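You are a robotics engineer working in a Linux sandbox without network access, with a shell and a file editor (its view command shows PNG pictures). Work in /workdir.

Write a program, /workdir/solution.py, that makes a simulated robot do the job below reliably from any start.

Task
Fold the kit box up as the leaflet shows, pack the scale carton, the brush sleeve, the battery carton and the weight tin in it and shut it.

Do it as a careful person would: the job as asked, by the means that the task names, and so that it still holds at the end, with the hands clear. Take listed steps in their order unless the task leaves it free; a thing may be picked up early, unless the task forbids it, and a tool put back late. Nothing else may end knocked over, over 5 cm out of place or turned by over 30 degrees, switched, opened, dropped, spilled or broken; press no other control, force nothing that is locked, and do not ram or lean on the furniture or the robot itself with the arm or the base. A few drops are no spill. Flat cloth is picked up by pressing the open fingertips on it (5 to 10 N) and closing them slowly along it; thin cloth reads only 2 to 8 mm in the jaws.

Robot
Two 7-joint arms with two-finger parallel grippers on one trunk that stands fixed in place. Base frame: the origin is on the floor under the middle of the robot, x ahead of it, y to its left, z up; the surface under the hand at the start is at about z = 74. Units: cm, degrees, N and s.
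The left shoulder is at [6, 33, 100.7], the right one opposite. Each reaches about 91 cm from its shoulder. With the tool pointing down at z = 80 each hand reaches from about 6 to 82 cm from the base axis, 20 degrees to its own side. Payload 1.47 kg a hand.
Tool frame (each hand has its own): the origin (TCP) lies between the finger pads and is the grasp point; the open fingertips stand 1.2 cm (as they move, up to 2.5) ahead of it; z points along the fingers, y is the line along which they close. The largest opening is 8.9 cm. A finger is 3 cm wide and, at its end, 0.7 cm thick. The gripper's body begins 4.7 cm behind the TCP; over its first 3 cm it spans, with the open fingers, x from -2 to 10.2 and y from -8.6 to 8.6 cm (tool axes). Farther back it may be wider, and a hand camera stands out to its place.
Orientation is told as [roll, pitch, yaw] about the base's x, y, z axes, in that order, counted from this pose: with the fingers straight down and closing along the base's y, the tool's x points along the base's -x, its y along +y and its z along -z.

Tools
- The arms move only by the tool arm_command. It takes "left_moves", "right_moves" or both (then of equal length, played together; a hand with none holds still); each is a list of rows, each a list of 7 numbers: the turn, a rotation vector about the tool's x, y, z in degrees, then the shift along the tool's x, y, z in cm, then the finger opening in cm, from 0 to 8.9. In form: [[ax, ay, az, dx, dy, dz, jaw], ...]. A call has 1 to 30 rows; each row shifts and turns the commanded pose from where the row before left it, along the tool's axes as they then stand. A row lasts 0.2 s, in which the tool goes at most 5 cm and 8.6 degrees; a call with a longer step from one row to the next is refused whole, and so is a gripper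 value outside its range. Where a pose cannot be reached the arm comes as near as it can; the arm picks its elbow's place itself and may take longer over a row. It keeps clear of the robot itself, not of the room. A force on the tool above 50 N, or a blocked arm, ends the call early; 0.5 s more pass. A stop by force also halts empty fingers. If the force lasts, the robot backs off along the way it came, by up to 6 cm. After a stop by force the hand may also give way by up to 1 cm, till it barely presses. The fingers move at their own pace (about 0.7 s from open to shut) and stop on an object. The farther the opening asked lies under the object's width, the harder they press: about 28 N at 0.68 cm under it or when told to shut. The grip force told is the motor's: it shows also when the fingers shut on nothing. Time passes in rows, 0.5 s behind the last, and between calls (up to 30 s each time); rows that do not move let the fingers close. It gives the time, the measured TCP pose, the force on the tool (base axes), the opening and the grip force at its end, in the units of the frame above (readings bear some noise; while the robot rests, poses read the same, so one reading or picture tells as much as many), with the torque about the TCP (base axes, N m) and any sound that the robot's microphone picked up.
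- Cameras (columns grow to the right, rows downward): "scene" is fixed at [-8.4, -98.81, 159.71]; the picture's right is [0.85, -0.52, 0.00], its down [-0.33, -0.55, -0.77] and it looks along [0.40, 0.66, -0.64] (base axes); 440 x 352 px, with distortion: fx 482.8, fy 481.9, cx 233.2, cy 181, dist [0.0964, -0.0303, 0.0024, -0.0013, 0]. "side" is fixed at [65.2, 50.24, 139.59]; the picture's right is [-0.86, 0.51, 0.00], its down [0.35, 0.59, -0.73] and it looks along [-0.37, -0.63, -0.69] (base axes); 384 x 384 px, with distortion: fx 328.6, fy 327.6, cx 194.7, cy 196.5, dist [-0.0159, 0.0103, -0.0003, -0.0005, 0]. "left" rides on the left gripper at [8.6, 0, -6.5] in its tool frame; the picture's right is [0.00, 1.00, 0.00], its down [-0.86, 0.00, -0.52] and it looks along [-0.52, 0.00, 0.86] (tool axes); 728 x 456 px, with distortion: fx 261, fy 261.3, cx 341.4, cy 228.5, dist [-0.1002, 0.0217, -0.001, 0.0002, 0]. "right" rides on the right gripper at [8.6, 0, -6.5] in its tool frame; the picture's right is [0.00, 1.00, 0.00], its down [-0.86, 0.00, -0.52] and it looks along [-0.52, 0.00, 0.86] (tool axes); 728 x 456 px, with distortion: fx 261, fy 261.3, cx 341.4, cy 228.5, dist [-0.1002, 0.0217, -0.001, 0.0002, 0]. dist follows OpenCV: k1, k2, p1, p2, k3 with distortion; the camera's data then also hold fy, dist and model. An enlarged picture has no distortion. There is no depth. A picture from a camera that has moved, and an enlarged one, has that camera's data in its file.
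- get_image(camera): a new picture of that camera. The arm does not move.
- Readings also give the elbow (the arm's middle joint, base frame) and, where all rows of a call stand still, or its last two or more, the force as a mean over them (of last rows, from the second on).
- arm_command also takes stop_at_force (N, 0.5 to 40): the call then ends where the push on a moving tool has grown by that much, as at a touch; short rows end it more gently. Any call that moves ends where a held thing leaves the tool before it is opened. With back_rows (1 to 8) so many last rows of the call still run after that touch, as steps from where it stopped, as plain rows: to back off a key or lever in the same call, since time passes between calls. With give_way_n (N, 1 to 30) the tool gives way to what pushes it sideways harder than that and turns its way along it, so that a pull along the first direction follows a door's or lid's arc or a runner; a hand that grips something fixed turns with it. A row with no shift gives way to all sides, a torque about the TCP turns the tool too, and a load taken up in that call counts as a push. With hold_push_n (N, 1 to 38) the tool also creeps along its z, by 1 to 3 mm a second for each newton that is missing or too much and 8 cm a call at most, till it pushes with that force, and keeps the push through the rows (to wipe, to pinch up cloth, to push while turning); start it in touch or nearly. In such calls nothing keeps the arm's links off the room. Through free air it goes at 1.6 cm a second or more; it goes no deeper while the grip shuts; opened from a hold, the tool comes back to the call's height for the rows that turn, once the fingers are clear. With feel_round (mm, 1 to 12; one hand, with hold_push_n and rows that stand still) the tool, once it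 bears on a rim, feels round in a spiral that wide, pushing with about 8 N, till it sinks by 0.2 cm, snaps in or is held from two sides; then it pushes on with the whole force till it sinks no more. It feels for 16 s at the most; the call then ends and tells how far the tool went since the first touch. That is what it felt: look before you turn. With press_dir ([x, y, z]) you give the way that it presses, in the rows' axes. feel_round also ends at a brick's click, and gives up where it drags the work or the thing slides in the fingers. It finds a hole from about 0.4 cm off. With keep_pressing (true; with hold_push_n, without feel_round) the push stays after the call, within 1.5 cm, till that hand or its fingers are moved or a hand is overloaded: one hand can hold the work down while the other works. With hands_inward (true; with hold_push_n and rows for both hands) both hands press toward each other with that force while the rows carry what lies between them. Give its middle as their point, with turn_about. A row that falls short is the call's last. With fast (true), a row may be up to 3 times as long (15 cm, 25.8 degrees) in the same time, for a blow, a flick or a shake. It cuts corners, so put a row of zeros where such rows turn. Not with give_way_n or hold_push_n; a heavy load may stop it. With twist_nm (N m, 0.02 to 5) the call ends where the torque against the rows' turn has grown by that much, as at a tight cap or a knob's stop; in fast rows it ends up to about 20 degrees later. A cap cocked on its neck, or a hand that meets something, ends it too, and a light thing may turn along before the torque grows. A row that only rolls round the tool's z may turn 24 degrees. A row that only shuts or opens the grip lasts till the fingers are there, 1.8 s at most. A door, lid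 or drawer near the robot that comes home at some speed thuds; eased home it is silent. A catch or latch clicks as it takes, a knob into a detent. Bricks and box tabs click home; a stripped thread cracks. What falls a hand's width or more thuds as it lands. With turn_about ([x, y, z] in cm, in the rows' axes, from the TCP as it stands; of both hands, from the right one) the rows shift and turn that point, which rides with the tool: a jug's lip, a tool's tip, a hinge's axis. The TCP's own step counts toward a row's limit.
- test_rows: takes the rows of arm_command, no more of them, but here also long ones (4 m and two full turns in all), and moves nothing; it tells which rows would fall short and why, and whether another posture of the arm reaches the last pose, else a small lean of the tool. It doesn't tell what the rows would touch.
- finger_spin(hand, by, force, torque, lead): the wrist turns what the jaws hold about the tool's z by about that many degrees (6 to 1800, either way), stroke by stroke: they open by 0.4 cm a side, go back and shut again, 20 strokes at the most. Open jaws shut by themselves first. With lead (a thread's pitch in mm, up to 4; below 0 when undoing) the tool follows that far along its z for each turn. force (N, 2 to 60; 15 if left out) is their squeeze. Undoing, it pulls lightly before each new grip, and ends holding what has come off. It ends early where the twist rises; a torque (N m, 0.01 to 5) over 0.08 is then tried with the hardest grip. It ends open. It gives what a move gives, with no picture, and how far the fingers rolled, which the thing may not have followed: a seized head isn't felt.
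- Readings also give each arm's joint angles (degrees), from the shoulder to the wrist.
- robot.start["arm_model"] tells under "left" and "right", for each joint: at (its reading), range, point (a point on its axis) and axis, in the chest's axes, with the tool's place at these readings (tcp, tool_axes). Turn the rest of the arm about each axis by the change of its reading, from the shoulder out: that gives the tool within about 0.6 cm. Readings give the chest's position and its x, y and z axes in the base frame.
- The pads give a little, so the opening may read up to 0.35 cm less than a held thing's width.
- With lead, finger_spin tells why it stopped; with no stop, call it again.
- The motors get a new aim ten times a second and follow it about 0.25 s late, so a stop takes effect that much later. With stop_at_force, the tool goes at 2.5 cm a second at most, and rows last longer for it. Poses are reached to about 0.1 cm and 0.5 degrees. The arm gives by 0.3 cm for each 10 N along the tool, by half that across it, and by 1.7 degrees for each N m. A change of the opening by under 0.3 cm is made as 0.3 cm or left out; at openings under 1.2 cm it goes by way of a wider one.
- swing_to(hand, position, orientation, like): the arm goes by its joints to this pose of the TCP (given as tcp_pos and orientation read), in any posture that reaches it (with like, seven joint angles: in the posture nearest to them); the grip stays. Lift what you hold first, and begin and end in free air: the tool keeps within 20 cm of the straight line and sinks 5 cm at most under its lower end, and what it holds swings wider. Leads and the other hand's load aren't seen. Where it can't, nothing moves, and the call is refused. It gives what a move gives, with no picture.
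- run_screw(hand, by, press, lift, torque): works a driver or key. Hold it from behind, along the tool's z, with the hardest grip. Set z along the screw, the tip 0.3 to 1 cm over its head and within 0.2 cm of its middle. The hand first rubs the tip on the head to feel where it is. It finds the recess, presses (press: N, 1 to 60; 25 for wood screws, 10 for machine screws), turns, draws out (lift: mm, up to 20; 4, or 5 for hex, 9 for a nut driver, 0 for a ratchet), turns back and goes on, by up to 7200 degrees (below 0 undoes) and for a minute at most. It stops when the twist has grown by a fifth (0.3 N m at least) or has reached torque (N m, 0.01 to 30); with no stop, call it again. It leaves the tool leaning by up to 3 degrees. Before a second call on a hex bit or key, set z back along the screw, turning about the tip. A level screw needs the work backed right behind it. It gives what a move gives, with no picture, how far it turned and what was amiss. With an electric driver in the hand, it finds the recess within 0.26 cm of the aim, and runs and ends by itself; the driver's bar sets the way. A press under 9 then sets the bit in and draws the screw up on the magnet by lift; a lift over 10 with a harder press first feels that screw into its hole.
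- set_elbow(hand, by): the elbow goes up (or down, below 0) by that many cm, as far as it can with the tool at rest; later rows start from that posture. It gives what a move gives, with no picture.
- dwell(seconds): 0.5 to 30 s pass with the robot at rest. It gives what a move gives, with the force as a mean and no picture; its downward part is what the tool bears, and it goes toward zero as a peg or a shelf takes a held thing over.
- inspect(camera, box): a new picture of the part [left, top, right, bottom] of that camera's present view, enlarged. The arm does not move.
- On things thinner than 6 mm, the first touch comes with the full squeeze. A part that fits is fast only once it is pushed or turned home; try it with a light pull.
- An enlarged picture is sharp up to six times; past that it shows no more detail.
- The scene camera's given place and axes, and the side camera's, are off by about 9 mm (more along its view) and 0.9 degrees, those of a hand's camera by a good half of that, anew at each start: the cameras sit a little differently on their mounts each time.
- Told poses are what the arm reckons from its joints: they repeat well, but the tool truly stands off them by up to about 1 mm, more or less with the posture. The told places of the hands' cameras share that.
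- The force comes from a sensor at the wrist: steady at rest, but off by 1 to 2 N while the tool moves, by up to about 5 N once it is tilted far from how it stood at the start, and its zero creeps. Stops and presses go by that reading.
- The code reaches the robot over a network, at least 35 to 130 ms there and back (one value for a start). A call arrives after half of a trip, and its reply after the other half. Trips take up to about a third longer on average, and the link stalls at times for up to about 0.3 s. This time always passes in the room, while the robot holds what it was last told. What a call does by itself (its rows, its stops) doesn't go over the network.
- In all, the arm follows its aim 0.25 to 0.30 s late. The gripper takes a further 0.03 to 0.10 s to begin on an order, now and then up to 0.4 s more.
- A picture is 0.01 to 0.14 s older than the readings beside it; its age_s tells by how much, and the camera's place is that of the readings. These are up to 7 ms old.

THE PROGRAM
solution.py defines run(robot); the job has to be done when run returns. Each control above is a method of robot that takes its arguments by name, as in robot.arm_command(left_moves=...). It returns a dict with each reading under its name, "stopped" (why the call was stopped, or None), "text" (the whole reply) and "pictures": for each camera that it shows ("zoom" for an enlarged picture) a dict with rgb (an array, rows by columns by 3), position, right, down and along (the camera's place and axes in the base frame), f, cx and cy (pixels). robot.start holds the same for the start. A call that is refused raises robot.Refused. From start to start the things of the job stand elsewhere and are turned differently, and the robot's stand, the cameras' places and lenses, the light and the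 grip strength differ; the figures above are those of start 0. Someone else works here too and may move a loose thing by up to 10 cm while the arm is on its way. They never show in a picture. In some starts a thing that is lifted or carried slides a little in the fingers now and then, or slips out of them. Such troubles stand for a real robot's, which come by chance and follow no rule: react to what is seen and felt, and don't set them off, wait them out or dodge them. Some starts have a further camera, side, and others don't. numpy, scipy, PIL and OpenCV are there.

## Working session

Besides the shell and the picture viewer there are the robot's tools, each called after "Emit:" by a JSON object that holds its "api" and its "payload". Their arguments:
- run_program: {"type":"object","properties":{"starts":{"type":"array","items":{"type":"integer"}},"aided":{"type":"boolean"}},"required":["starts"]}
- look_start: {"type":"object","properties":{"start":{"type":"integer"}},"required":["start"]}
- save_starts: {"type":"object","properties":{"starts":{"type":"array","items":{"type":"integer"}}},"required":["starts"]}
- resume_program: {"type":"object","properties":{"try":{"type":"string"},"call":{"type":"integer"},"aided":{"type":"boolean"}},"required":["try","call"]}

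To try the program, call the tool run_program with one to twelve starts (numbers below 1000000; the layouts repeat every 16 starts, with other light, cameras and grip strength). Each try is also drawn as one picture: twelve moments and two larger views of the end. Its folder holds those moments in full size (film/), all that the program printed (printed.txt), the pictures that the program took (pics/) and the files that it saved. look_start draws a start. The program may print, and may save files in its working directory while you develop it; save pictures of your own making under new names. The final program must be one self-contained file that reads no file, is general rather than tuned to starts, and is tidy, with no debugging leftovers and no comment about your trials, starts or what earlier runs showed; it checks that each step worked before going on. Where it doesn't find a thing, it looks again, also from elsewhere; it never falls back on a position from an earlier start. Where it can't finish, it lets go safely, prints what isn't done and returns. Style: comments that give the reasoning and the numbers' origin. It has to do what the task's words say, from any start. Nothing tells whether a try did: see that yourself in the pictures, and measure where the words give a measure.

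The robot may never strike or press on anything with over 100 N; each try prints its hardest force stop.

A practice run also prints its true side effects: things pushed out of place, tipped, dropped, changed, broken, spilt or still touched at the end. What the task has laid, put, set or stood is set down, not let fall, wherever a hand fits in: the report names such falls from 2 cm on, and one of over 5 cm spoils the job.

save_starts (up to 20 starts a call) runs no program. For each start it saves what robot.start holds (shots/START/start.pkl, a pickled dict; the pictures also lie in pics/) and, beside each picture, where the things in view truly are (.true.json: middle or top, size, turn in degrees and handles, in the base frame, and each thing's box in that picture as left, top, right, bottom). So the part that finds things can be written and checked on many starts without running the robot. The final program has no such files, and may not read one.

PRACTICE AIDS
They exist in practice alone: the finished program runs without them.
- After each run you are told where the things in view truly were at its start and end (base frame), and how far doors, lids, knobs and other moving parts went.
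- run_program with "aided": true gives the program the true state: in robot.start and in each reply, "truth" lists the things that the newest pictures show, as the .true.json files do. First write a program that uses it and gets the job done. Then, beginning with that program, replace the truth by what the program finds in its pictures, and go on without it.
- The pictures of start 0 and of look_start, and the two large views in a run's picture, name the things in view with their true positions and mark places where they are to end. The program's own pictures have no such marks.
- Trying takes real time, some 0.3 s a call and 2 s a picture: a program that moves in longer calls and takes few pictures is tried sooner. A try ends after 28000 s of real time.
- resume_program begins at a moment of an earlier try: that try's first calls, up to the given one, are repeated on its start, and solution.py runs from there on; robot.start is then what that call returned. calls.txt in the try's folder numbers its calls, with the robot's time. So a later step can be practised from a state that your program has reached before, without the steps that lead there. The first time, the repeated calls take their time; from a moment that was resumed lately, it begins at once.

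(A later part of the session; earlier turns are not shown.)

```bash
cd /workdir && cat src/a_geom.py src/b_robot.py
```

```text
"""Fold the kit box, pack the four goods and shut it.

One hand pins the blank while the other lifts a panel by friction and pushes it well past square,
since card springs back. The hands' cameras find the box before each step and check it afterwards.

Units are cm, degrees and N. Most poses are given in the box's frame: its origin is on the table
under the middle of the box's floor, v points to the front wall (the robot's left once the blank
lies straight) and u to the far side wall (away from the robot).
"""
import re
from functools import partial

import cv2
import numpy as np
from scipy.ndimage import gaussian_filter1d
from scipy.optimize import least_squares, minimize
from scipy.spatial import ConvexHull
from scipy.spatial.transform import Rotation
from scipy.special import expit, softmax

TABLE = 74.0    # the table top's height
CARD = 0.3      # the card's thickness
U, V, UP = np.eye(3)


class Failed(Exception):
    """A step did not work and cannot be put right."""


# ---------------------------------------------------------------------------------- geometry

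def vec(*a):
    return np.array(a, float)


def norm(v):
    return np.linalg.norm(v, axis=-1)


def unit(v):
    return v / np.maximum(norm(v), 1e-9)[..., None]


def sin(a):
    return np.sin(np.radians(a))


def cos(a):
    return np.cos(np.radians(a))


def rot(axis, degrees):
    return Rotation.from_rotvec(unit(axis) * np.radians(degrees)).as_matrix()


def heading(v):
    return np.degrees(np.arctan2(v[1], v[0]))


def rising(e, angle):
    """The level direction e, raised by an angle."""
    return e * cos(angle) + UP * sin(angle)


def sweep(start, end, step):
    """Evenly spaced values from start to end, both included."""
    return np.linspace(start, end, int(np.ceil(abs(end - start) / step)) + 1)


def tool(camera, lean_to=U, lean=0.0):
    """Tool axes: fingers down, camera on the given side, then the wrist leant toward lean_to."""
    return rot(np.cross(UP, lean_to), lean) @ np.stack([camera, np.cross(-UP, camera), -UP], 1)


def tip_ahead(jaw):
    """How far the fingertips stand ahead of the TCP. They swing on links 5.5 long, from 1.2 when
    open to 2.5 when shut."""
    return np.sqrt(5.5 ** 2 - (jaw / 2 - 0.9) ** 2) - 2.99


def tip_points(jaw, fingers=(-1, 1)):
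    """Fingertips in tool axes: pads 3.2 x 0.6 with round corners, and a bar behind each."""
    z = tip_ahead(jaw)
    pads = [(s * (1.2 + 0.4 * sin(a)), f * (jaw / 2 + t), z - 0.4 + 0.4 * cos(a))
            for f in fingers for s in (-1, 1) for t in (0, 0.6) for a in (0, 22, 45, 68, 90)]
    return np.array(pads + [(s * 0.8, f * (jaw / 2 + 1.3), z - 0.8)
                            for f in fingers for s in (-1, 1)])


def foremost(points, direction, softness=0.12):
    """Where a set of points first meets a plane that it moves toward; smooth as it turns."""
    depth = points @ direction
    weight = np.exp((depth - depth.max()) / softness)
    middle = weight @ points / weight.sum()
    return middle + direction * (depth.max() - middle @ direction)


def touching(point, normal, axes):
    """The pose in which the shut fingertips touch a surface at this point."""
    return point - foremost(tip_points(0) @ axes.T, -normal), axes, 0.0


# -------------------------------------------------------------------------------------- arms

class Link:
    """The robot, its latest readings and its two hands."""

    def __init__(self, robot):
        self.robot, self.reading, self.heard = robot, robot.start, ''
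        self.left, self.right = Hand(self, 'left', 1), Hand(self, 'right', -1)

    def call(self, control, **arguments):
        try:
            reply = getattr(self.robot, control)(**arguments)
        except self.robot.Refused as error:
            raise Failed(f'the robot refuses a call: {error}') from error
        if 'left_tcp_pos' in reply:
            self.reading = reply
        self.heard += str(reply.get('heard') or '')
        return reply

    def dwell(self, seconds):
        self.call('dwell', seconds=seconds)

    def play(self, paths, step=4.0, may_stop=False, resumes=2, **options):
        """Take hands through their lists of (position, axes, opening); tell what stopped them.
        Rows stay under the robot's limits of 5 cm and 8.6 degrees, and go out 30 at a time."""
        for hand in (self.left, self.right):
            if hand.pinning and hand not in paths and hand.force[2] < hand.pinning / 2:
                hand.press(hand.pinning, 15, keep_pressing=True)    # an overload has ended its push
        poses = {hand: [(*hand.aim, hand.jaw)] for hand in paths}
        for goals in zip(*paths.values()):
            legs = [(poses[hand], *poses[hand][-1], *goal) for hand, goal in zip(paths, goals)]
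            turns = [Rotation.from_matrix(r0.T @ r1).as_rotvec() for _, _, r0, _, _, r1, _ in legs]
            longest = max(norm(p1 - p0) for _, p0, _, _, p1, _, _ in legs)
            count = max(1, int(np.ceil(max(longest / step, np.degrees(norm(turns).max()) / 8) - 1e-6)))
            for (out, p0, r0, j0, p1, _, j1), turn in zip(legs, turns):
                out += [(p0 + (p1 - p0) * t, r0 @ Rotation.from_rotvec(turn * t).as_matrix(),
                         j0 if j1 is None else j1) for t in np.arange(1, count + 1) / count]
        done, total = 0, len(next(iter(poses.values()))) - 1
        while done < total:
            end = min(done + 30, total)
            moves = {hand.name + '_moves': [
                [*map(float, Rotation.from_matrix(r0.T @ r1).as_rotvec(degrees=True)),
                 *map(float, r0.T @ (p1 - p0)), float(jaw)]
                for (p0, r0, _), (p1, r1, jaw) in zip(poses[hand][done:end], poses[hand][done + 1:])]
                for hand in paths}
            reply = self.call('arm_command', **moves, **options)
            stopped = reply['stopped']
            short = [key for key in reply if 'out of reach' in key]
            for hand in paths:
                hand.aim, hand.jaw = poses[hand][end][:2], poses[hand][end][2]
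                if stopped or short or 'hold_push_n' in options:
                    hand.aim = hand.pose
            if short:
                raise Failed(short[0])
            if stopped:
                # Card that slips off the empty fingers reads as a lost load, and a jolt may overload
                # the hand that pins the box. Neither says that the way is blocked: go on.
                row = re.search(r'row (\d+)', stopped)
                jolt = not any(hand.name + ' hand' in stopped for hand in paths)
                if resumes and row and (jolt or 'left the tool' in stopped and not may_stop):
                    rest = {hand: poses[hand][done + int(row.group(1)):] for hand in paths}
                    return self.play(rest, step, may_stop, resumes - 1, **options)
                if may_stop or 'stop_at_force' in options:
                    return stopped
                raise Failed(stopped)
            done = end
        return None


class Hand:
    def __init__(self, link, name, side):
        self.link, self.name, self.side = link, name, side
        self.shoulder = vec(6, 33 * side, 100.7)
        self.aim, self.jaw = self.pose, float(np.clip(self.width, 0, 8.9))
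        self.mount = np.zeros(6)    # the camera's error: shift and turn in its own axes
        self.cast = np.zeros(3, np.float32)     # its colour cast, as logarithms
        self.pinning = 0    # the force with which it is to keep the box pinned

    @property
    def pose(self):
        reading = self.link.reading
        turn = Rotation.from_euler('xyz', reading[self.name + '_orientation'], degrees=True)
        return vec(*reading[self.name + '_tcp_pos']), turn.as_matrix() @ tool(-U)

    @property
    def force(self):
        return vec(*self.link.reading[self.name + '_force'])

    @property
    def width(self):
        return self.link.reading[self.name + '_grip_width']

    @property
    def holding(self):
        """The fingers go on to the opening asked unless something is between them."""
        return self.width > self.jaw + 0.12

    @property
    def twisted(self):
        """From move to move the elbow drifts aside. Much beyond 60 degrees of twist the upper arm
        flips over, and so may the wrist; both then work close to a joint's end."""
        joints = self.link.reading[self.name + '_joint angles']
        return abs(joints[2]) > 60 or joints[5] < 0

    def follow(self, path, **options):
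        return self.link.play({self: path}, **options)

    def move(self, position, axes=None, jaw=None, **options):
        return self.follow([(position, self.aim[1] if axes is None else axes, jaw)], **options)

    def shift(self, by, **options):
        return self.move(self.aim[0] + by, **options)

    def grip(self, jaw):
        self.move(self.aim[0], jaw=jaw, may_stop=True)

    def pinch_card(self):
        """Shut the fingers; tell whether they hold one layer of card."""
        self.grip(0.0)
        if CARD / 2 < self.width < 2 * CARD:
            return True
        self.grip(4.0)
        return False

    def pushing(self, force, direction=-UP):
        """The options for a call that keeps up a push along a direction of the base frame."""
        return dict(hold_push_n=force, press_dir=[float(x) for x in self.aim[1].T @ direction])

    def press(self, force, rows, **options):
        """Press down where the hand stands."""
        return self.follow([(*self.aim, None)] * rows, **self.pushing(force), **options)

    def press_true(self, force, sideways=0, **options):
        """A leaning arm yields askew and drags what it presses. Give way to that, at about 20 N
        a cm, until only this sideways push is left."""
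        position = self.aim[0] + (self.force * vec(1, 1, 0) + sideways) / 20
        self.follow([(position, self.aim[1], None)] * 4, **self.pushing(force), **options)

    def come_off(self, by):
        """Leave a contact. A push leaves the robot's aim off the tool, so take it up anew."""
        self.pinning = 0
        self.shift(by, may_stop=True)
        self.aim = self.pose

    def withdraw(self):
        """Let go, back out of whatever the hand was doing, and up over everything on the table."""
        if self.holding:
            self.grip(min(self.width + 2, 8.9))
        try:
            self.come_off(self.aim[1][:, 2] * -3)
            self.come_off(UP * max(TABLE + 22 - self.aim[0][2], 0))
        except Failed:
            self.home()

    def travel(self, position, axes, jaw=None):
        """A move through free air. The last joint ends where the camera points at the shoulder,
        so the hand rolls the other way round."""
        def split(p, r):
            axis = np.cross(-UP, r[:, 2])
            lean = unit(axis) * np.arctan2(norm(axis), -r[2, 2])
            stop = heading(self.shoulder - p) % 360
            return lean, stop + (heading(Rotation.from_rotvec(-lean).apply(r[:, 0])) - stop) % 360

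        start = self.aim[0]
        (lean0, roll0), (lean1, roll1) = split(*self.aim), split(position, axes)
        turn = abs(roll1 - roll0) + np.degrees(norm(lean1 - lean0))
        path = [(start + (position - start) * t,
                 Rotation.from_rotvec(lean0 + (lean1 - lean0) * t).as_matrix()
                 @ tool(rot(UP, roll0 + (roll1 - roll0) * t) @ U), jaw)
                for t in sweep(0, 1, 1 / max(1, norm(position - start) / 3.5, turn / 7.9))[1:]]
        self.follow(path)
        self.aim = self.pose    # small errors add up from call to call: free air shows them
        self.move(position, axes)

    def hover(self, position, axes):
        """Travel with the empty hand, and arrive in a posture from which to work."""
        try:
            self.travel(position, axes)
            if not self.twisted:
                return
        except Failed:
            pass    # a joint at its end
        self.home()
        self.travel(position, axes)

    def swing(self, position, axes, like):
        orientation = Rotation.from_matrix(axes @ tool(-U).T).as_euler('xyz', degrees=True)
        self.link.call('swing_to', hand=self.name, position=position.tolist(),
                       orientation=orientation.tolist(), like=like)
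        self.aim = self.pose

    def home(self):
        """Take up the plain posture, elbow over the shoulder, from which all later moves start."""
        try:
            self.move(vec(40, self.aim[0][1], 106), jaw=8.9)
        except Failed:
            pass    # a joint at its end: the swing frees it
        # These joint angles lie far from the joints' ends and let the hand roll equally both ways.
        self.swing(vec(40, 33 * self.side, 104), tool(U), [0, -25, 0, 128, 0, 77, 0])
```

```bash
cd /workdir && cat src/f_pack.py src/c_box.py && cat src/d3_eyes.py
```

```text
# Each good's place in the box and the way its length runs there. In this order there is room for
# the fingers beside each, and all stay clear of the lid's wings and flap.
PLACES = {'scale carton': (vec(-3.8, -0.3, CARD), V), 'brush sleeve': (vec(1.9, -0.3, CARD), V),
          'battery carton': (vec(5.8, -3.1, CARD), U), 'weight tin': (vec(5.8, 1.9, CARD), U)}


def grip_height(name):
    """The TCP's height over a good's foot, with the fingertips 0.8 clear of the ground."""
    return 0.8 + tip_ahead(SIZES[name][1])


class Packer(Folder):
    def choose_grip(self, view, name, place, yaw):
        """The grip whose fingers keep clearest of the walls and the other goods, as
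        (shift from the good's middle, the camera's side, opening)."""
        length, width, _ = SIZES[name]
        obstacles = [self.box.at(rectangle(19.3, 14.6))]    # the walls
        for other in PLACES:
            score, *found = find_thing(view, other, place, 11, self.level)
            if other != name and score >= SEEN:
                obstacles.append(outline(other, *found))
        obstacles = np.vstack(obstacles)

        def merit(grip):
            # A finger covers 3.2 x 1.3. With 0.6 of room, prefer a central grip and wide jaws.
            shift, camera, jaw = grip
            x, y, _ = np.abs((obstacles - place - shift) @ tool(camera)).T
            gap = np.maximum(x - 1.6, np.abs(y - jaw / 2 - 0.65) - 0.65).min()
            return min(gap, 0.6) - 0.05 * norm(shift) + 0.1 * jaw + 0.05 * camera[1]

        # The camera stays off the side of the arm's own shoulder, where the last joint ends.
        yaws = range(-60, 100, 30) if name == 'weight tin' else [(yaw + 65) % 180 - 65]
        ways = [rot(UP, a) @ U for a in yaws]
        spare = 0 if name == 'weight tin' else length / 2 - 1.5
        return max(((way * spare * part, way, width + room) for way in ways
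                    for part in (0, -0.5, 0.5, -1, 1) for room in (2.4, 1.2)), key=merit)

    def pick(self, view, name, place, yaw):
        """Lift a good; tell how far its middle lies from the TCP, toward the camera."""
        hand, width = self.left, SIZES[name][1]
        shift, camera, jaw = self.choose_grip(view, name, place, yaw)
        shift = shift + UP * grip_height(name)
        hand.travel(place + shift + UP * 10, tool(camera), jaw)
        if hand.move(place + shift + UP * 2.5, stop_at_force=5):
            raise Failed(f'something is in the way over the {name}')
        # Someone may have moved it meanwhile: look once more from just above.
        score, now, turned = find_thing(self.view(hand), name, place, 10, self.level)
        if score >= SEEN:
            # The fingers have 1.2 of room on either side; a smaller change is simply followed.
            if norm(now - place) > 1.5 or name != 'weight tin' and abs(sin(turned - yaw)) > sin(15):
                raise Failed(f'the {name} has moved')
            place = now
        hand.move(place + shift + UP * 2)
        if hand.move(place + shift, stop_at_force=5):
            hand.come_off(UP * 0.3)     # it may lie on top of something
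        hand.grip(width + 0.3)
        # 0.3 under its width is a gentle grip; lying on its side, a carton is narrower.
        for under in (0.3, 0.7, 1.1):
            hand.grip(width - under)
            if hand.holding:
                break
        hand.move(vec(*hand.aim[0][:2], TABLE + 7 + grip_height(name)), step=1.5)     # over the walls
        return -shift @ camera

    def set_down(self, name, off_middle):
        """Carry a good over its place and lower it until it touches the floor."""
        hand, box = self.left, self.box
        goal, way = PLACES[name]

        def over_goal(height):
            return box.put(goal - way * off_middle + UP * (grip_height(name) + height), tool(way))

        for _ in range(4):
            hand.travel(*over_goal(6.7))
            if not hand.holding:
                raise Failed(f'the {name} is not in the hand')
            # The box may have been moved, and the good may have slid in the fingers.
            view, tcp, before = self.view(hand), hand.pose[0], box.pose
            self.track(view)
            score, held, _ = find_thing(view, name, tcp, 4.5, lambda _: tcp[2] - grip_height(name))
            if score > 0.35:    # it scores less if it hangs aslant, and is then misplaced
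                off_middle = (held - tcp) @ box.axes @ way
            if norm(box.pose[:2] - before[:2]) > 1.5:
                continue
            hand.move(*over_goal(6.7))
            if hand.move(*over_goal(1.2), stop_at_force=4):
                # One end touches early: a firmer push turns the good level in the fingers.
                hand.move(*over_goal(-0.3), step=0.3, stop_at_force=8)
            else:
                hand.move(*over_goal(-1), step=0.2, stop_at_force=3)
            if hand.pose[0][2] < over_goal(2.6)[0][2]:      # any higher, it is on a wall
                hand.grip(SIZES[name][1] + 0.6)
                hand.shift(UP * 8, step=2)
                return
            hand.come_off(UP * 3)
        raise Failed(f'the {name} does not go into the box')

    def put_back(self):
        """Set what the left hand holds down on the middle of the board."""
        hand = self.left
        hand.travel(self.board[0] + UP * 12, tool(V))
        hand.shift(UP * -9, stop_at_force=3)
        hand.grip(hand.width + 1)
        hand.shift(UP * 10, step=2)

    def pack(self, name):
        """Fetch a good from wherever it lies, until it is seen at its place in the box."""
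        set_down = False
        for tries in range(9):
            view, place, yaw = self.find_good(name)
            inside = (np.abs(self.box.local(outline(name, place, yaw))[:, :2]) < FLOOR - CARD / 2).all()
            placed = set_down and norm(self.box.local(place) - PLACES[name][0]) < 1.5
            # If it has fallen into the box and cannot be bettered, it is packed all the same.
            if inside and (placed or tries > 4):
                return
            try:
                self.set_down(name, self.pick(view, name, place, yaw))
                set_down = True
            except Failed as error:
                print('Trying again:', error)
                set_down = False
                if self.left.holding:
                    self.put_back()
                self.left.withdraw()
        raise Failed(f'the {name} does not get into the box')

    def stand_clear(self):
        """Let go of everything and take both hands up and away."""
        for hand in (self.left, self.right):
            try:
                hand.withdraw()
                hand.move(vec(38, 28 * hand.side, 102))
            except Failed as error:
                print(f'The {hand.name} hand stays where it is:', error)


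def run(robot):
    job = Packer(robot)
    steps = [('lay the blank straight', job.place_blank), ('fold the tray', job.fold_tray),
             ('fold the lid', job.fold_lid),
             *[('pack the ' + name, partial(job.pack, name)) for name in PLACES],
             ('shut the lid', job.shut)]
    try:
        while steps:
            steps[0][1]()
            steps.pop(0)
        print('The box is folded, packed and shut.')
    except Failed as error:
        print(f'Stopped because {error}. Not done:', '; '.join(name for name, _ in steps))
    job.stand_clear()
# ----------------------------------------------------------------------------- the box's model

def mirrored(*half):
    return [*half, *[(-u, v) for u, v in reversed(half)]]


# Each panel of the flat blank, measured from pictures: what it hangs on, and its outline, whose
# last and first corner are the ends of its crease.
PANELS = {
    'floor': (None, mirrored((9.65, -7.65), (9.65, 7.65))),
    'front wall': ('floor', mirrored((9.75, 7.65), (9.75, 12.98))),
    'wall top': ('front wall', mirrored((9.6, 12.98), (9.6, 13.67))),
    'inner wall': ('wall top', mirrored((9.3, 13.67), (9.05, 18.87))),
    'back wall': ('floor', mirrored((9.75, -7.63), (9.75, -12.93))),
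    'lid': ('back wall', mirrored((9.15, -12.93), (9.15, -27.2))),
    'flap': ('lid', mirrored((8.5, -27.2), (7.4, -31.7))),
}
SIDES = {'near': -1, 'far': 1}
for where, s in SIDES.items():
    PANELS[where + ' side'] = 'floor', [(s * 9.65, -7.33), (s * 15, -7.33), (s * 15, 7.33), (s * 9.65, 7.33)]
    PANELS[where + ' wing'] = 'lid', [(s * u, v) for u, v in (
        (9.15, -13.4), (11.3, -14.9), (12.75, -16.5), (13.5, -18.5), (13.5, -24.8), (9.15, -26.5))]
    for end, t in (('front', 1), ('back', -1)):
        PANELS[f'{where} {end} ear'] = where + ' side', [(s * u, t * v) for u, v in (
            (9.9, 7.33), (9.9, 13.25), (13.85, 13.25), (14.85, 11.3), (14.85, 7.33))]


def crease_of(name):
    """A point of a panel's crease, the direction in which the panel leaves it, and its length."""
    outline = np.array([(*corner, CARD / 2) for corner in PANELS[name][1]])
    middle, along = (outline[0] + outline[-1]) / 2, unit(outline[0] - outline[-1])
    out = np.cross(along, UP)
    out *= np.sign(out @ (outline.mean(0) - middle))
    return middle, out, ((outline - middle) @ out).max()


CREASES = {name: crease_of(name) for name in PANELS if name != 'floor'}
HINGE, OUT, LENGTH = ({name: crease[k] for name, crease in CREASES.items()} for k in range(3))
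FLOOR = vec(9.65, 7.65)     # half the floor's size along u and v


class Box:
    """Where the box stands (x, y, yaw) and how far each of its creases is folded."""

    def __init__(self, pose):
        self.pose = vec(*pose)
        self.angles = dict.fromkeys(CREASES, 0.0)

    @property
    def axes(self):
        return rot(UP, self.pose[2])

    def at(self, *point):
        point = point[0] if len(point) == 1 else vec(*point)
        return vec(*self.pose[:2], TABLE) + point @ self.axes.T

    def local(self, point):
        return (point - self.at(0, 0, 0)) @ self.axes

    def put(self, position, axes, jaw=None):
        return self.at(position), self.axes @ axes, jaw

    def path(self, poses):
        return [self.put(*pose) for pose in poses]

    def folded(self, name, changed):
        """The turn and shift that take a panel from the flat blank to where it stands."""
        if name == 'floor':
            return np.eye(3), np.zeros(3)
        turn, shift = self.folded(PANELS[name][0], changed)
        own = rot(np.cross(OUT[name], UP), changed.get(name, self.angles[name]))
        return turn @ own, shift + turn @ (HINGE[name] - own @ HINGE[name])


class Eyes:
    """What the robot knows of the table, and the looks that keep it up to date."""

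    def __init__(self, robot):
        self.link = Link(robot)
        self.left, self.right = self.link.left, self.link.right
        self.box = self.board = self.leaflet = None

    def view(self, hand):
        return View(self.link.call('get_image', camera=hand.name)['pictures'][hand.name], hand)

    def survey(self):
        """Find the blank, the board and the leaflet, and learn how the cameras sit."""
        def view_from(hand, place, camera):
            hand.travel(place + shift, tool(camera))
            return self.view(hand)

        for hand in (self.right, self.left):
            hand.home()
        for shift in (vec(0, 0, 0), vec(-4, -4, 0), vec(3, 4, 0)):
            views = []
            for hand, y in ((self.right, -18), (self.left, -2)):
                outward = V * hand.side
                views += [view_from(hand, vec(42, y, 104) - 6 * outward, -outward),
                          view_from(hand, vec(50, y, 104), U),
                          view_from(hand, vec(42, y, 104) + 6 * outward, outward)]
                if hand is self.right:
                    score, pose = max(search_blank(view) for view in views[1:])
                if score > 0.33:    # chance reaches 0.25
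                    # Only views from two heights tell a camera's shift from its tilt.
                    views.append(view_from(hand, Box(pose).at(0, 4 * hand.side - 4, 11), outward))
                hand.travel(vec(44, 29 * hand.side - 5, 104), tool(outward))
            if score <= 0.33:
                continue
            self.box = Box(pose)
            calibrate(self.box, views, (self.right, self.left))
            balance(self.box, [view for view in views if view.hand is self.left])
            agreeing = sum(fit_pose(Box(self.box.pose), view, 0.2) > 0.15 for view in views)
            contrast, *self.leaflet = find_leaflet(views[::2])
            view = self.view(self.left)
            score, *self.board = find_thing(view, 'board', vec(46, 16, 0), 16, lambda _: TABLE)
            # With the cameras' errors known, the views must all put the blank at the same place.
            if agreeing >= len(views) - 1 and contrast > 0.05 and score > 0.4:
                return
        raise Failed('the blank, the board and the leaflet are not all to be seen')

    def board_edge(self, x):
        """How near the board comes to a box that stands at this x."""
        points = outline('board', *self.board)
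        away = np.abs(points[:, 0] - x)
        return points[away < away.min() + 8, 1].min()

    def level(self, point):
        """The height of the ground at a point: the box's floor, the board or the table."""
        place, yaw = self.board
        if (np.abs(self.box.local(point)[:2]) < FLOOR).all():
            return TABLE + CARD
        on_board = (np.abs((point - place) @ rot(UP, yaw))[:2] < vec(*SIZES['board'][:2]) / 2).all()
        return TABLE + on_board * SIZES['board'][2]

    def track(self, view):
        """Bring the box's pose up to date; tell whether the view shows the box. A fit at the old
        place may rest on a few parallel lines, so also try wherever someone may have pushed it."""
        box, start, fits = self.box, self.box.pose.copy(), []
        for shift in grid(np.zeros(3), 10, 2.5).reshape(-1, 3):
            box.pose = start + shift
            fits.append((fit_pose(box, view, 1.5, turn=12), *box.pose))
        box.pose = vec(*max(fits)[1:])
        far = fit_pose(box, view, 1.0) / 1.15, *box.pose    # a new place has to fit clearly better
        box.pose = start
        score, *pose = max(far, (fit_pose(box, view, 1.5), *box.pose))
        seen = score > 0.08     # chance gives 0.05, the box 0.13 to 0.35
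        box.pose = vec(*pose) if seen else start
        return seen

    def look(self, hand, place, camera, scan=None):
        """Find the box from a place over it, and measure creases between two limits each."""
        for shift in (vec(0, 0, 0), vec(0, 0, 6), vec(-4, 4 * hand.side, 8)):
            hand.hover(self.box.at(vec(*place) + shift), self.box.axes @ tool(camera))
            view = self.view(hand)
            if self.track(view):
                for name, limits in (scan or {}).items():
                    fit_angle(self.box, view, name, *limits)
                return view
        raise Failed('the box is not to be seen')

    def find_good(self, name):
        """Look for a good in the box and on and around the board, from other sides if glare hides
        it: (view, place, yaw)."""
        # The last look takes in all the table onto which a good may have been pushed or dropped.
        looks = (vec(0, -1, 22), V, 17), (vec(0, -4, 25), U, 20), (vec(-5, 3, 28), V, 30)
        for shift, camera, reach in looks:
            view = self.look(self.left, shift - 2 * V, camera)
            score, place, yaw = find_thing(view, name, self.box.at(0, 0, 0), 10, self.level)
            if score < SEEN:
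                self.left.home()    # with a good in the hand, the arm has no such way to untwist
                self.left.travel(self.board[0] + shift, tool(camera))
                view = self.view(self.left)
                score, *board = find_thing(view, 'board', self.board[0], 11, lambda _: TABLE)
                if score > 0.5:
                    self.board = board
                score, place, yaw = find_thing(view, name, self.board[0], reach, self.level)
            if score >= SEEN:
                return view, place, yaw
        raise Failed(f'the {name} is not to be seen')
```

```bash
cd /workdir && cat kin.py dev.py mk2.sh mkres.py lg.py; cat exp/k1.py | tail -30; ls runs | tail -30
```

```text
import pickle,numpy as np
from scipy.spatial.transform import Rotation as R
M=pickle.load(open('/workdir/shots/11/start.pkl','rb'))['arm_model']; CH=np.array([0,0,100.7])
def rod(a,t):
    K=np.array([[0,-a[2],a[1]],[a[2],0,-a[0]],[-a[1],a[0],0]]); return np.eye(3)+np.sin(t)*K+(1-np.cos(t))*K@K
class Arm:
    def __init__(s,h):
        m=M[h]; s.q0=np.array(m['at']); s.P=np.array(m['point']); s.A=np.array(m['axis']); s.A/=np.linalg.norm(s.A,axis=1)[:,None]
        s.tcp=np.array(m['tcp']); s.T=R.from_matrix(np.array(m['tool_axes']).T).as_matrix(); s.rng=np.array(m['range'])
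    def fk(s,q):
        Rm=np.eye(3); t=np.zeros(3); P=[];A=[]
        for p,a,d in zip(s.P,s.A,np.radians(q-s.q0)):
            P.append(Rm@p+t+CH); A.append(Rm@a); o=rod(a,d); t=t+Rm@(p-o@p); Rm=Rm@o
        return Rm@s.tcp+t+CH,Rm@s.T,np.array(P),np.array(A)
    def jac(s,q):
        p,r,P,A=s.fk(q); return p,r,np.vstack([np.cross(A,p-P).T/100,A.T*0.3])
    def step(s,q,p1,r1,like=None,gain=0,its=3):
        for i in range(its):
            p,r,J=s.jac(q); e=np.r_[(p1-p)/100,R.from_matrix(r1@r.T).as_rotvec()*0.3]
            Ji=J.T@np.linalg.inv(J@J.T+1e-5*np.eye(6)); d=np.degrees(Ji@e)
            if like is not None and i<its-1: d+=(np.eye(7)-Ji@J)@(like-q)*gain
            q=q+d*min(1,20/max(np.abs(d).max(),1e-9))
        return q
    def solve(s,p,r,like): return s.step(np.array(like,float),p,r,np.array(like,float),0.5,40)


# ---- development hooks
import pickle, sys, os
from PIL import Image
TRUTH = {}
NAMES = {'near side': 'right side', 'far side': 'left side', 'near wing': 'right lid wing', 'far wing': 'left lid wing', 'flap': 'lid flap',
         'near front ear': 'right front ear', 'far front ear': 'left front ear', 'near back ear': 'right back ear', 'far back ear': 'left back ear'}
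def true_pose():
    t = TRUTH['kit box']; pose = vec(*t['centre'][:2], (t['yaw'] + 360) % 360 - 180)
    return pose
def true_angles():
    return {n: TRUTH['kit box ' + NAMES.get(n, n)]['now'] for n in CREASES if 'kit box ' + NAMES.get(n, n) in TRUTH}
LOG = open('log.txt', 'w'); COUNT = [0, 0]; TOLD = {}; JOB = []
def say(*a): print(*a, file=LOG, flush=True)
def record(job, hand, p, tag):
    COUNT[1] += 1; box = getattr(job, 'box', None)
    pickle.dump(dict(p, tag=tag, hand=hand.name, truth=dict(TRUTH), call=COUNT[0], mount=hand.mount, state=box and (box.pose.copy(), dict(box.angles)), jaws=(job.left.jaw, job.right.jaw),
                     read={k: v for k, v in job.link.reading.items() if k.startswith(('left_', 'right_'))}), open(f'p{COUNT[0]:04d}.pkl', 'wb'))
_call = Link.call
def call(self, control, **kw):
    r = _call(self, control, **kw); COUNT[0] += 1
    for t in r.get('truth') or []: TRUTH[t['name']] = t
    f = sys._getframe(1); names = []
    while f:
        if isinstance(f.f_locals.get('self'), Eyes):
            if not JOB: JOB.append(f.f_locals['self'])
            names.append(f'{f.f_code.co_name}:{f.f_lineno}')
        f = f.f_back
    box = getattr(JOB[0], 'box', None) if JOB else None
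    out = f"{COUNT[0]} t{self.reading['time']:.0f} {names[0] if names else ''} {control if control != 'arm_command' else ''}"
    for h in (self.left, self.right):
        if h.name + '_moves' in kw or control == 'dwell' and norm(h.force) > 2:
            p, F = (box.local(h.pose[0]), h.force @ box.axes) if box else (h.pose[0], h.force)
            out += f" {h.name[0].upper()}({p[0]:.1f} {p[1]:.1f} {p[2]:.1f}) F({F[0]:.0f} {F[1]:.0f} {F[2]:.0f}) w{h.width}"
            out += ' J[' + ' '.join(f'{a:.0f}' for a in self.reading[h.name + '_joint angles']) + ']'
    if 'kit box' in TRUTH:
        now = {''.join(w[0] for w in n.split()) if ' ' in n else n: round(a) for n, a in true_angles().items()}
        now = {**{(n.replace('near ', 'n').replace('far ', 'f').replace('front ear', 'fe').replace('back ear', 'be').replace('front wall', 'fw').replace('wall top', 'wt').replace('inner wall', 'iw').replace('back wall', 'bw')): round(a) for n, a in true_angles().items()}}
        now['box'] = ','.join(f'{x:g}' for x in true_pose()) + (f"/{TRUTH['kit box']['tilt']}" if TRUTH['kit box']['tilt'] else '')
        for n in PLACES:
            if n in TRUTH: now[n.split()[0]] = ','.join(f'{x:g}' for x in (*TRUTH[n]['centre'], TRUTH[n]['yaw'], TRUTH[n]['tilt']))
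        out += ''.join(f' {k}={v}' for k, v in now.items() if TOLD.get(k, 0) != v); TOLD.update(now)
    if r.get('stopped'): out += ' STOP ' + r['stopped'][:90].replace('stopped in ', '').replace('the force on the tool changed by as much as was asked', 'touch').split(';')[0]
    if r.get('heard'): out += f" HEARD {r['heard']}"
    for k in r:
        if 'out of reach' in k: out += f' SHORT {r[k]}'
    say(out)
    return r
Link.call = call

_view = Eyes.view
def view(self, hand):
    w = _view(self, hand); record(self, hand, w.picture, sys._getframe(1).f_code.co_name + ' ' + sys._getframe(2).f_code.co_name); return w
Eyes.view = view
def r1(x): return ','.join(f'{a:.1f}' for a in x)
_track = Eyes.track
def track(self, w):
    before = self.box.pose.copy(); ok = _track(self, w); b = Box(self.box.pose); b.angles = self.box.angles
    say(f'  see {COUNT[0]} {fit_pose(b, w, 0.1):.2f} ' + (f'err {r1(self.box.pose - true_pose())}' if 'kit box' in TRUTH else f'at {r1(self.box.pose)}') + ('' if ok else ' LOST') + (' JUMP' if norm((self.box.pose - before)[:2]) > 1.5 else '')); return ok
Eyes.track = track
_fit_angle = fit_angle
def fit_angle(box, w, name, *a):
    s = _fit_angle(box, w, name, *a); say(f'  angle {name} {box.angles[name]:.0f} ({s:.1f}) true {true_angles().get(name)}'); return s
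_find_thing = find_thing
def find_thing(w, name, *a):
    s, p, yaw = _find_thing(w, name, *a); t = TRUTH.get(name.replace('board', 'goods board'))
    if sys._getframe(1).f_code.co_name != 'choose_grip': say(f'  thing {name} {s:.2f} ' + (f"err {r1((p - t['centre'])[:2])} {(yaw - t['yaw'] + 45) % 90 - 45:.0f}" if t else f'at {r1(p)} {yaw:.0f}'))
    return s, p, yaw
_lid_gap = lid_gap
def lid_gap(box, w):
    g = _lid_gap(box, w); say(f"  gap {g}"); return g
_survey = Eyes.survey
def survey(self):
    _survey(self); say('  survey', r1(self.box.pose), 'leaflet', self.leaflet, 'mounts', r1(self.left.mount), r1(self.right.mount))
Eyes.survey = survey
_print = print
def print(*a, **k):
    _print(*a, **k)
    if 'file' not in k: _print('  PRINT', *a, file=LOG, flush=True)
#!/bin/sh
cd /workdir; cat src/*.py dev.py "$@" > solution.py; python3 -m py_compile solution.py
# mkres.py RUN CALL : prints a resumed(robot) function for resuming at that picture call (works for unaided runs too)
from off import *
r=Run(sys.argv[1]); n=int(sys.argv[2]); p=r.ps[max(k for k in r.ps if k<=n)]
ns=[k for k,q in r.ps.items() if q['tag'].startswith('view_from') and q['hand']=='left']
first=min(k for k,q in r.ps.items() if q['state'])
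balance(Box(r.ps[first]['state'][0]),[r.view(k) for k in ns])
m={q['hand']:q['mount'].round(3).tolist() for q in r.ps.values()}
_,place,yaw=find_thing(r.view(first),'board',vec(46,16,0),16,lambda _:TABLE)
print(f'''

def resumed(robot):
    job = Packer(robot); job.box = Box({p['state'][0].round(2).tolist()}); job.box.angles.update({ {k:float(v) for k,v in p['state'][1].items()} })
    job.left.mount, job.right.mount = vec(*{m['left']}), vec(*{m['right']}); job.left.cast += vec(*{r.link.left.cast.astype(float).round(3).tolist()})
    job.board = [vec(*{place.round(2).tolist()}), {yaw:.1f}]
    return job
''')
import sys,re,glob
# lg.py RUN [from] [to] [all]: lines with events only
d=sorted(glob.glob(f'runs/{sys.argv[1]}*'))[-1]; a=int(sys.argv[2]) if len(sys.argv)>2 else 0; b=int(sys.argv[3]) if len(sys.argv)>3 else 9999
for l in open(d+'/log.txt'):
    m=re.match(r'(\d+) t',l)
    if m:
        n=int(m.group(1))
        if not a<=n<=b: continue
        if len(sys.argv)<=4 and not re.search(r'=|STOP|HEARD|SHORT',l): continue
    elif not a<=n<=b: continue
    print(re.sub(r':\d+','',l.rstrip()).replace('  ',' ').replace(' get_image','')[:200])


def resumed(robot):
    job = Packer(robot); job.box = Box([44.6, -24.6, -1.5]); job.box.angles.update({'front wall': 28.0, 'wall top': 7.0, 'inner wall': 65.0, 'back wall': 0.0, 'lid': 0.0, 'flap': 0.0, 'near side': 83.0, 'near wing': 0.0, 'near front ear': 80.0, 'near back ear': 86.0, 'far side': 80.0, 'far wing': 0.0, 'far front ear': 80.0, 'far back ear': 87.0})
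    job.left.mount, job.right.mount = vec(*[-0.099, 0.279, -0.51, -0.262, 0.026, 0.103]), vec(*[0.088, -0.269, 0.231, 0.844, -0.018, 0.667]); job.left.cast += vec(*[0.031, 0.0, -0.036])
    job.board = [vec(*[49.93, 8.04, 74.0]), 167.0]
    return job

def run(robot):
    job = resumed(robot); left, right = job.left, job.right; left.jaw = 0.82
    job.attempt(right, job.press_tabs_home); job.draw_tray(); job.attempt(left, job.flatten_wall_top)
    job.fold_lid()
    for name in PLACES: job.pack(name)
    job.shut(); job.stand_clear()
065_start21
066_start26
067_start26
068_start200
068_start201
068_start203
068_start204
069_start203
070_start203
071_start204
072_start204
073_start204
074_start205
074_start206
074_start207
074_start208
075_start206
076_start208
077_start208
078_start209
078_start210
078_start213
078_start214
078_start219
078_start222
079_start211
079_start212
079_start213
079_start214
079_start230
```

```bash
cd /workdir && python3 lg.py 079_start212 245 330 all; cat runs/079_start212/printed.txt; tail -12 runs/079_start212/calls.txt | cut -c1-300
```

```text
245 t516 crease_inner_wall dwell L(-0.9 9.8 4.1) F(-2 -3 3) w0.29 J[88 62 -48 80 6 82 42] R(-0.1 -6.2 2.4) F(0 -1 33) w0.0 J[-2 18 6 139 70 44 -56]
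246 t520 crease_inner_wall L(-0.8 7.6 9.0) F(1 0 0) w0.32 J[88 58 -48 77 5 85 42]
247 t524 crease_inner_wall dwell R(-0.1 -6.2 2.4) F(-0 -1 36) w0.0 J[-2 18 6 139 70 44 -56]
248 t525 crease_inner_wall L(-0.9 10.4 8.6) F(-1 -2 0) w0.32 J[94 40 -52 105 11 59 38]
249 t527 crease_inner_wall L(-0.8 10.6 8.5) F(-0 -1 0) w4.0 J[94 40 -52 105 11 59 38]
250 t528 crease_inner_wall L(-1.7 8.4 14.0) F(-0 -1 0) w4.0 J[96 37 -54 99 8 68 40]
251 t530 look L(0.1 11.9 18.0) F(-0 -1 0) w4.0 J[90 18 -54 110 17 60 27]
252 t530 look L(0.1 12.1 18.0) F(-0 -1 0) w4.0 J[90 18 -54 111 17 60 27]
253 t530 view
 see 253 0.22 at 45.3,-12.3,-0.6
254 t534 roll_front_wall L(4.5 16.2 15.5) F(-0 -1 -0) w8.87 J[54 24 -42 114 69 75 -30]
255 t535 roll_front_wall L(4.5 16.2 15.7) F(-0 -1 0) w8.87 J[53 24 -42 114 69 76 -30]
256 t537 roll_front_wall L(3.2 9.6 5.7) F(-0 0 0) w8.87 J[55 37 -35 112 82 69 -37]
257 t541 roll_front_wall L(3.3 5.9 7.2) F(-1 4 0) w8.87 J[60 37 -35 107 78 64 -26]
258 t546 roll_front_wall L(3.5 6.8 6.6) F(-1 1 8) w3.92 J[68 40 -42 100 58 63 -4]
259 t549 roll_front_wall L(3.5 6.3 6.3) F(-0 -8 14) w3.08 J[74 48 -47 89 45 70 12]
260 t552 roll_front_wall L(3.5 6.5 5.8) F(2 -11 7) w2.48 J[74 49 -47 88 44 71 13]
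261 t557 roll_front_wall dwell L(3.5 7.2 5.3) F(1 -4 2) w1.08 J[73 50 -47 88 44 72 13] R(0.0 -6.2 2.4) F(0 -2 35) w0.0 J[-2 18 6 139 69 44 -56]
262 t558 let_go R(-0.7 -6.1 2.4) F(2 -0 2) w0.0 J[-2 17 6 140 69 44 -55]
263 t560 let_go R(-0.7 -6.1 4.3) F(1 -0 -0) w0.0 J[-1 13 6 141 66 45 -52]
264 t561 let_go R(-0.7 -6.1 15.3) F(1 -0 -0) w0.0 J[-2 -4 4 141 54 56 -34]
265 t566 press_tabs_home R(-6.0 -3.9 15.9) F(0 -0 -1) w0.0 J[-16 -36 52 158 32 30 100]
266 t566 press_tabs_home R(-5.9 -4.0 16.1) F(0 0 -1) w0.0 J[-16 -37 52 158 32 30 100]
267 t569 press_tabs_home R(-6.2 6.3 10.9) F(0 0 -1) w0.0 J[-37 -27 86 149 27 21 118] SHORT row 8 (row 8: the arm would meet the other arm; short by 0.9 cm and 0.0 degrees)
 PRINT Trying again: right hand out of reach, approached as far as the arm can
268 t569 attempt R(-6.3 6.3 11.1) F(0 0 -1) w0.0 J[-36 -27 85 149 27 22 118] SHORT row 1 (row 1: the arm would meet the other arm; short by 2.7 cm and 0.0 degrees)
269 t571 attempt R(-6.3 6.4 11.1) F(0 0 -1) w8.87 J[-36 -27 85 149 27 22 118] SHORT row 1 (row 1: the arm would meet the other arm; short by 3.5 cm and 0.0 degrees)
 PRINT Stopped because the robot refuses a call: it found no way there; nothing moved. Not done: fold the tray; fold the lid; pack the scale carton; pack the brush sleeve; pack the battery carton; pac
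270 t572 stand_clear L(3.5 7.5 5.1) F(-0 -1 1) w3.04 J[73 50 -47 88 43 72 14]
271 t573 stand_clear L(4.1 7.5 8.1) F(0 -1 0) w3.04 J[72 48 -48 86 41 75 15]
272 t574 stand_clear L(4.1 7.5 22.0) F(0 -1 0) w2.95 J[72 40 -52 74 35 92 20]
273 t577 stand_clear L(-7.8 40.2 27.9) F(0 -1 0) w2.95 J[76 -38 -52 125 -23 92 33]
274 t578 stand_clear R(-7.4 6.4 13.9) F(0 0 -1) w8.87 J[-25 -31 75 149 28 28 118]
275 t579 stand_clear R(-7.4 6.3 22.0) F(0 -0 -1) w8.87 J[-17 -39 60 142 26 44 115]
276 t581 stand_clear R(-7.2 -15.9 27.8) F(0 -0 -0) w8.87 J[-14 -53 20 155 19 55 84]
Trying again: right hand out of reach, approached as far as the arm can
Stopped because the robot refuses a call: it found no way there; nothing moved. Not done: fold the tray; fold the lid; pack the scale carton; pack the brush sleeve; pack the battery carton; pack the weight tin; shut the lid
265 565.5 s arm_command
266 566.3 s arm_command
267 568.6 s arm_command
268 569.4 s arm_command
269 570.8 s arm_command
270 571.9 s arm_command
271 572.8 s arm_command
272 574.2 s arm_command
273 576.8 s arm_command
274 577.8 s arm_command
275 579.3 s arm_command
276 581.1 s arm_command
```

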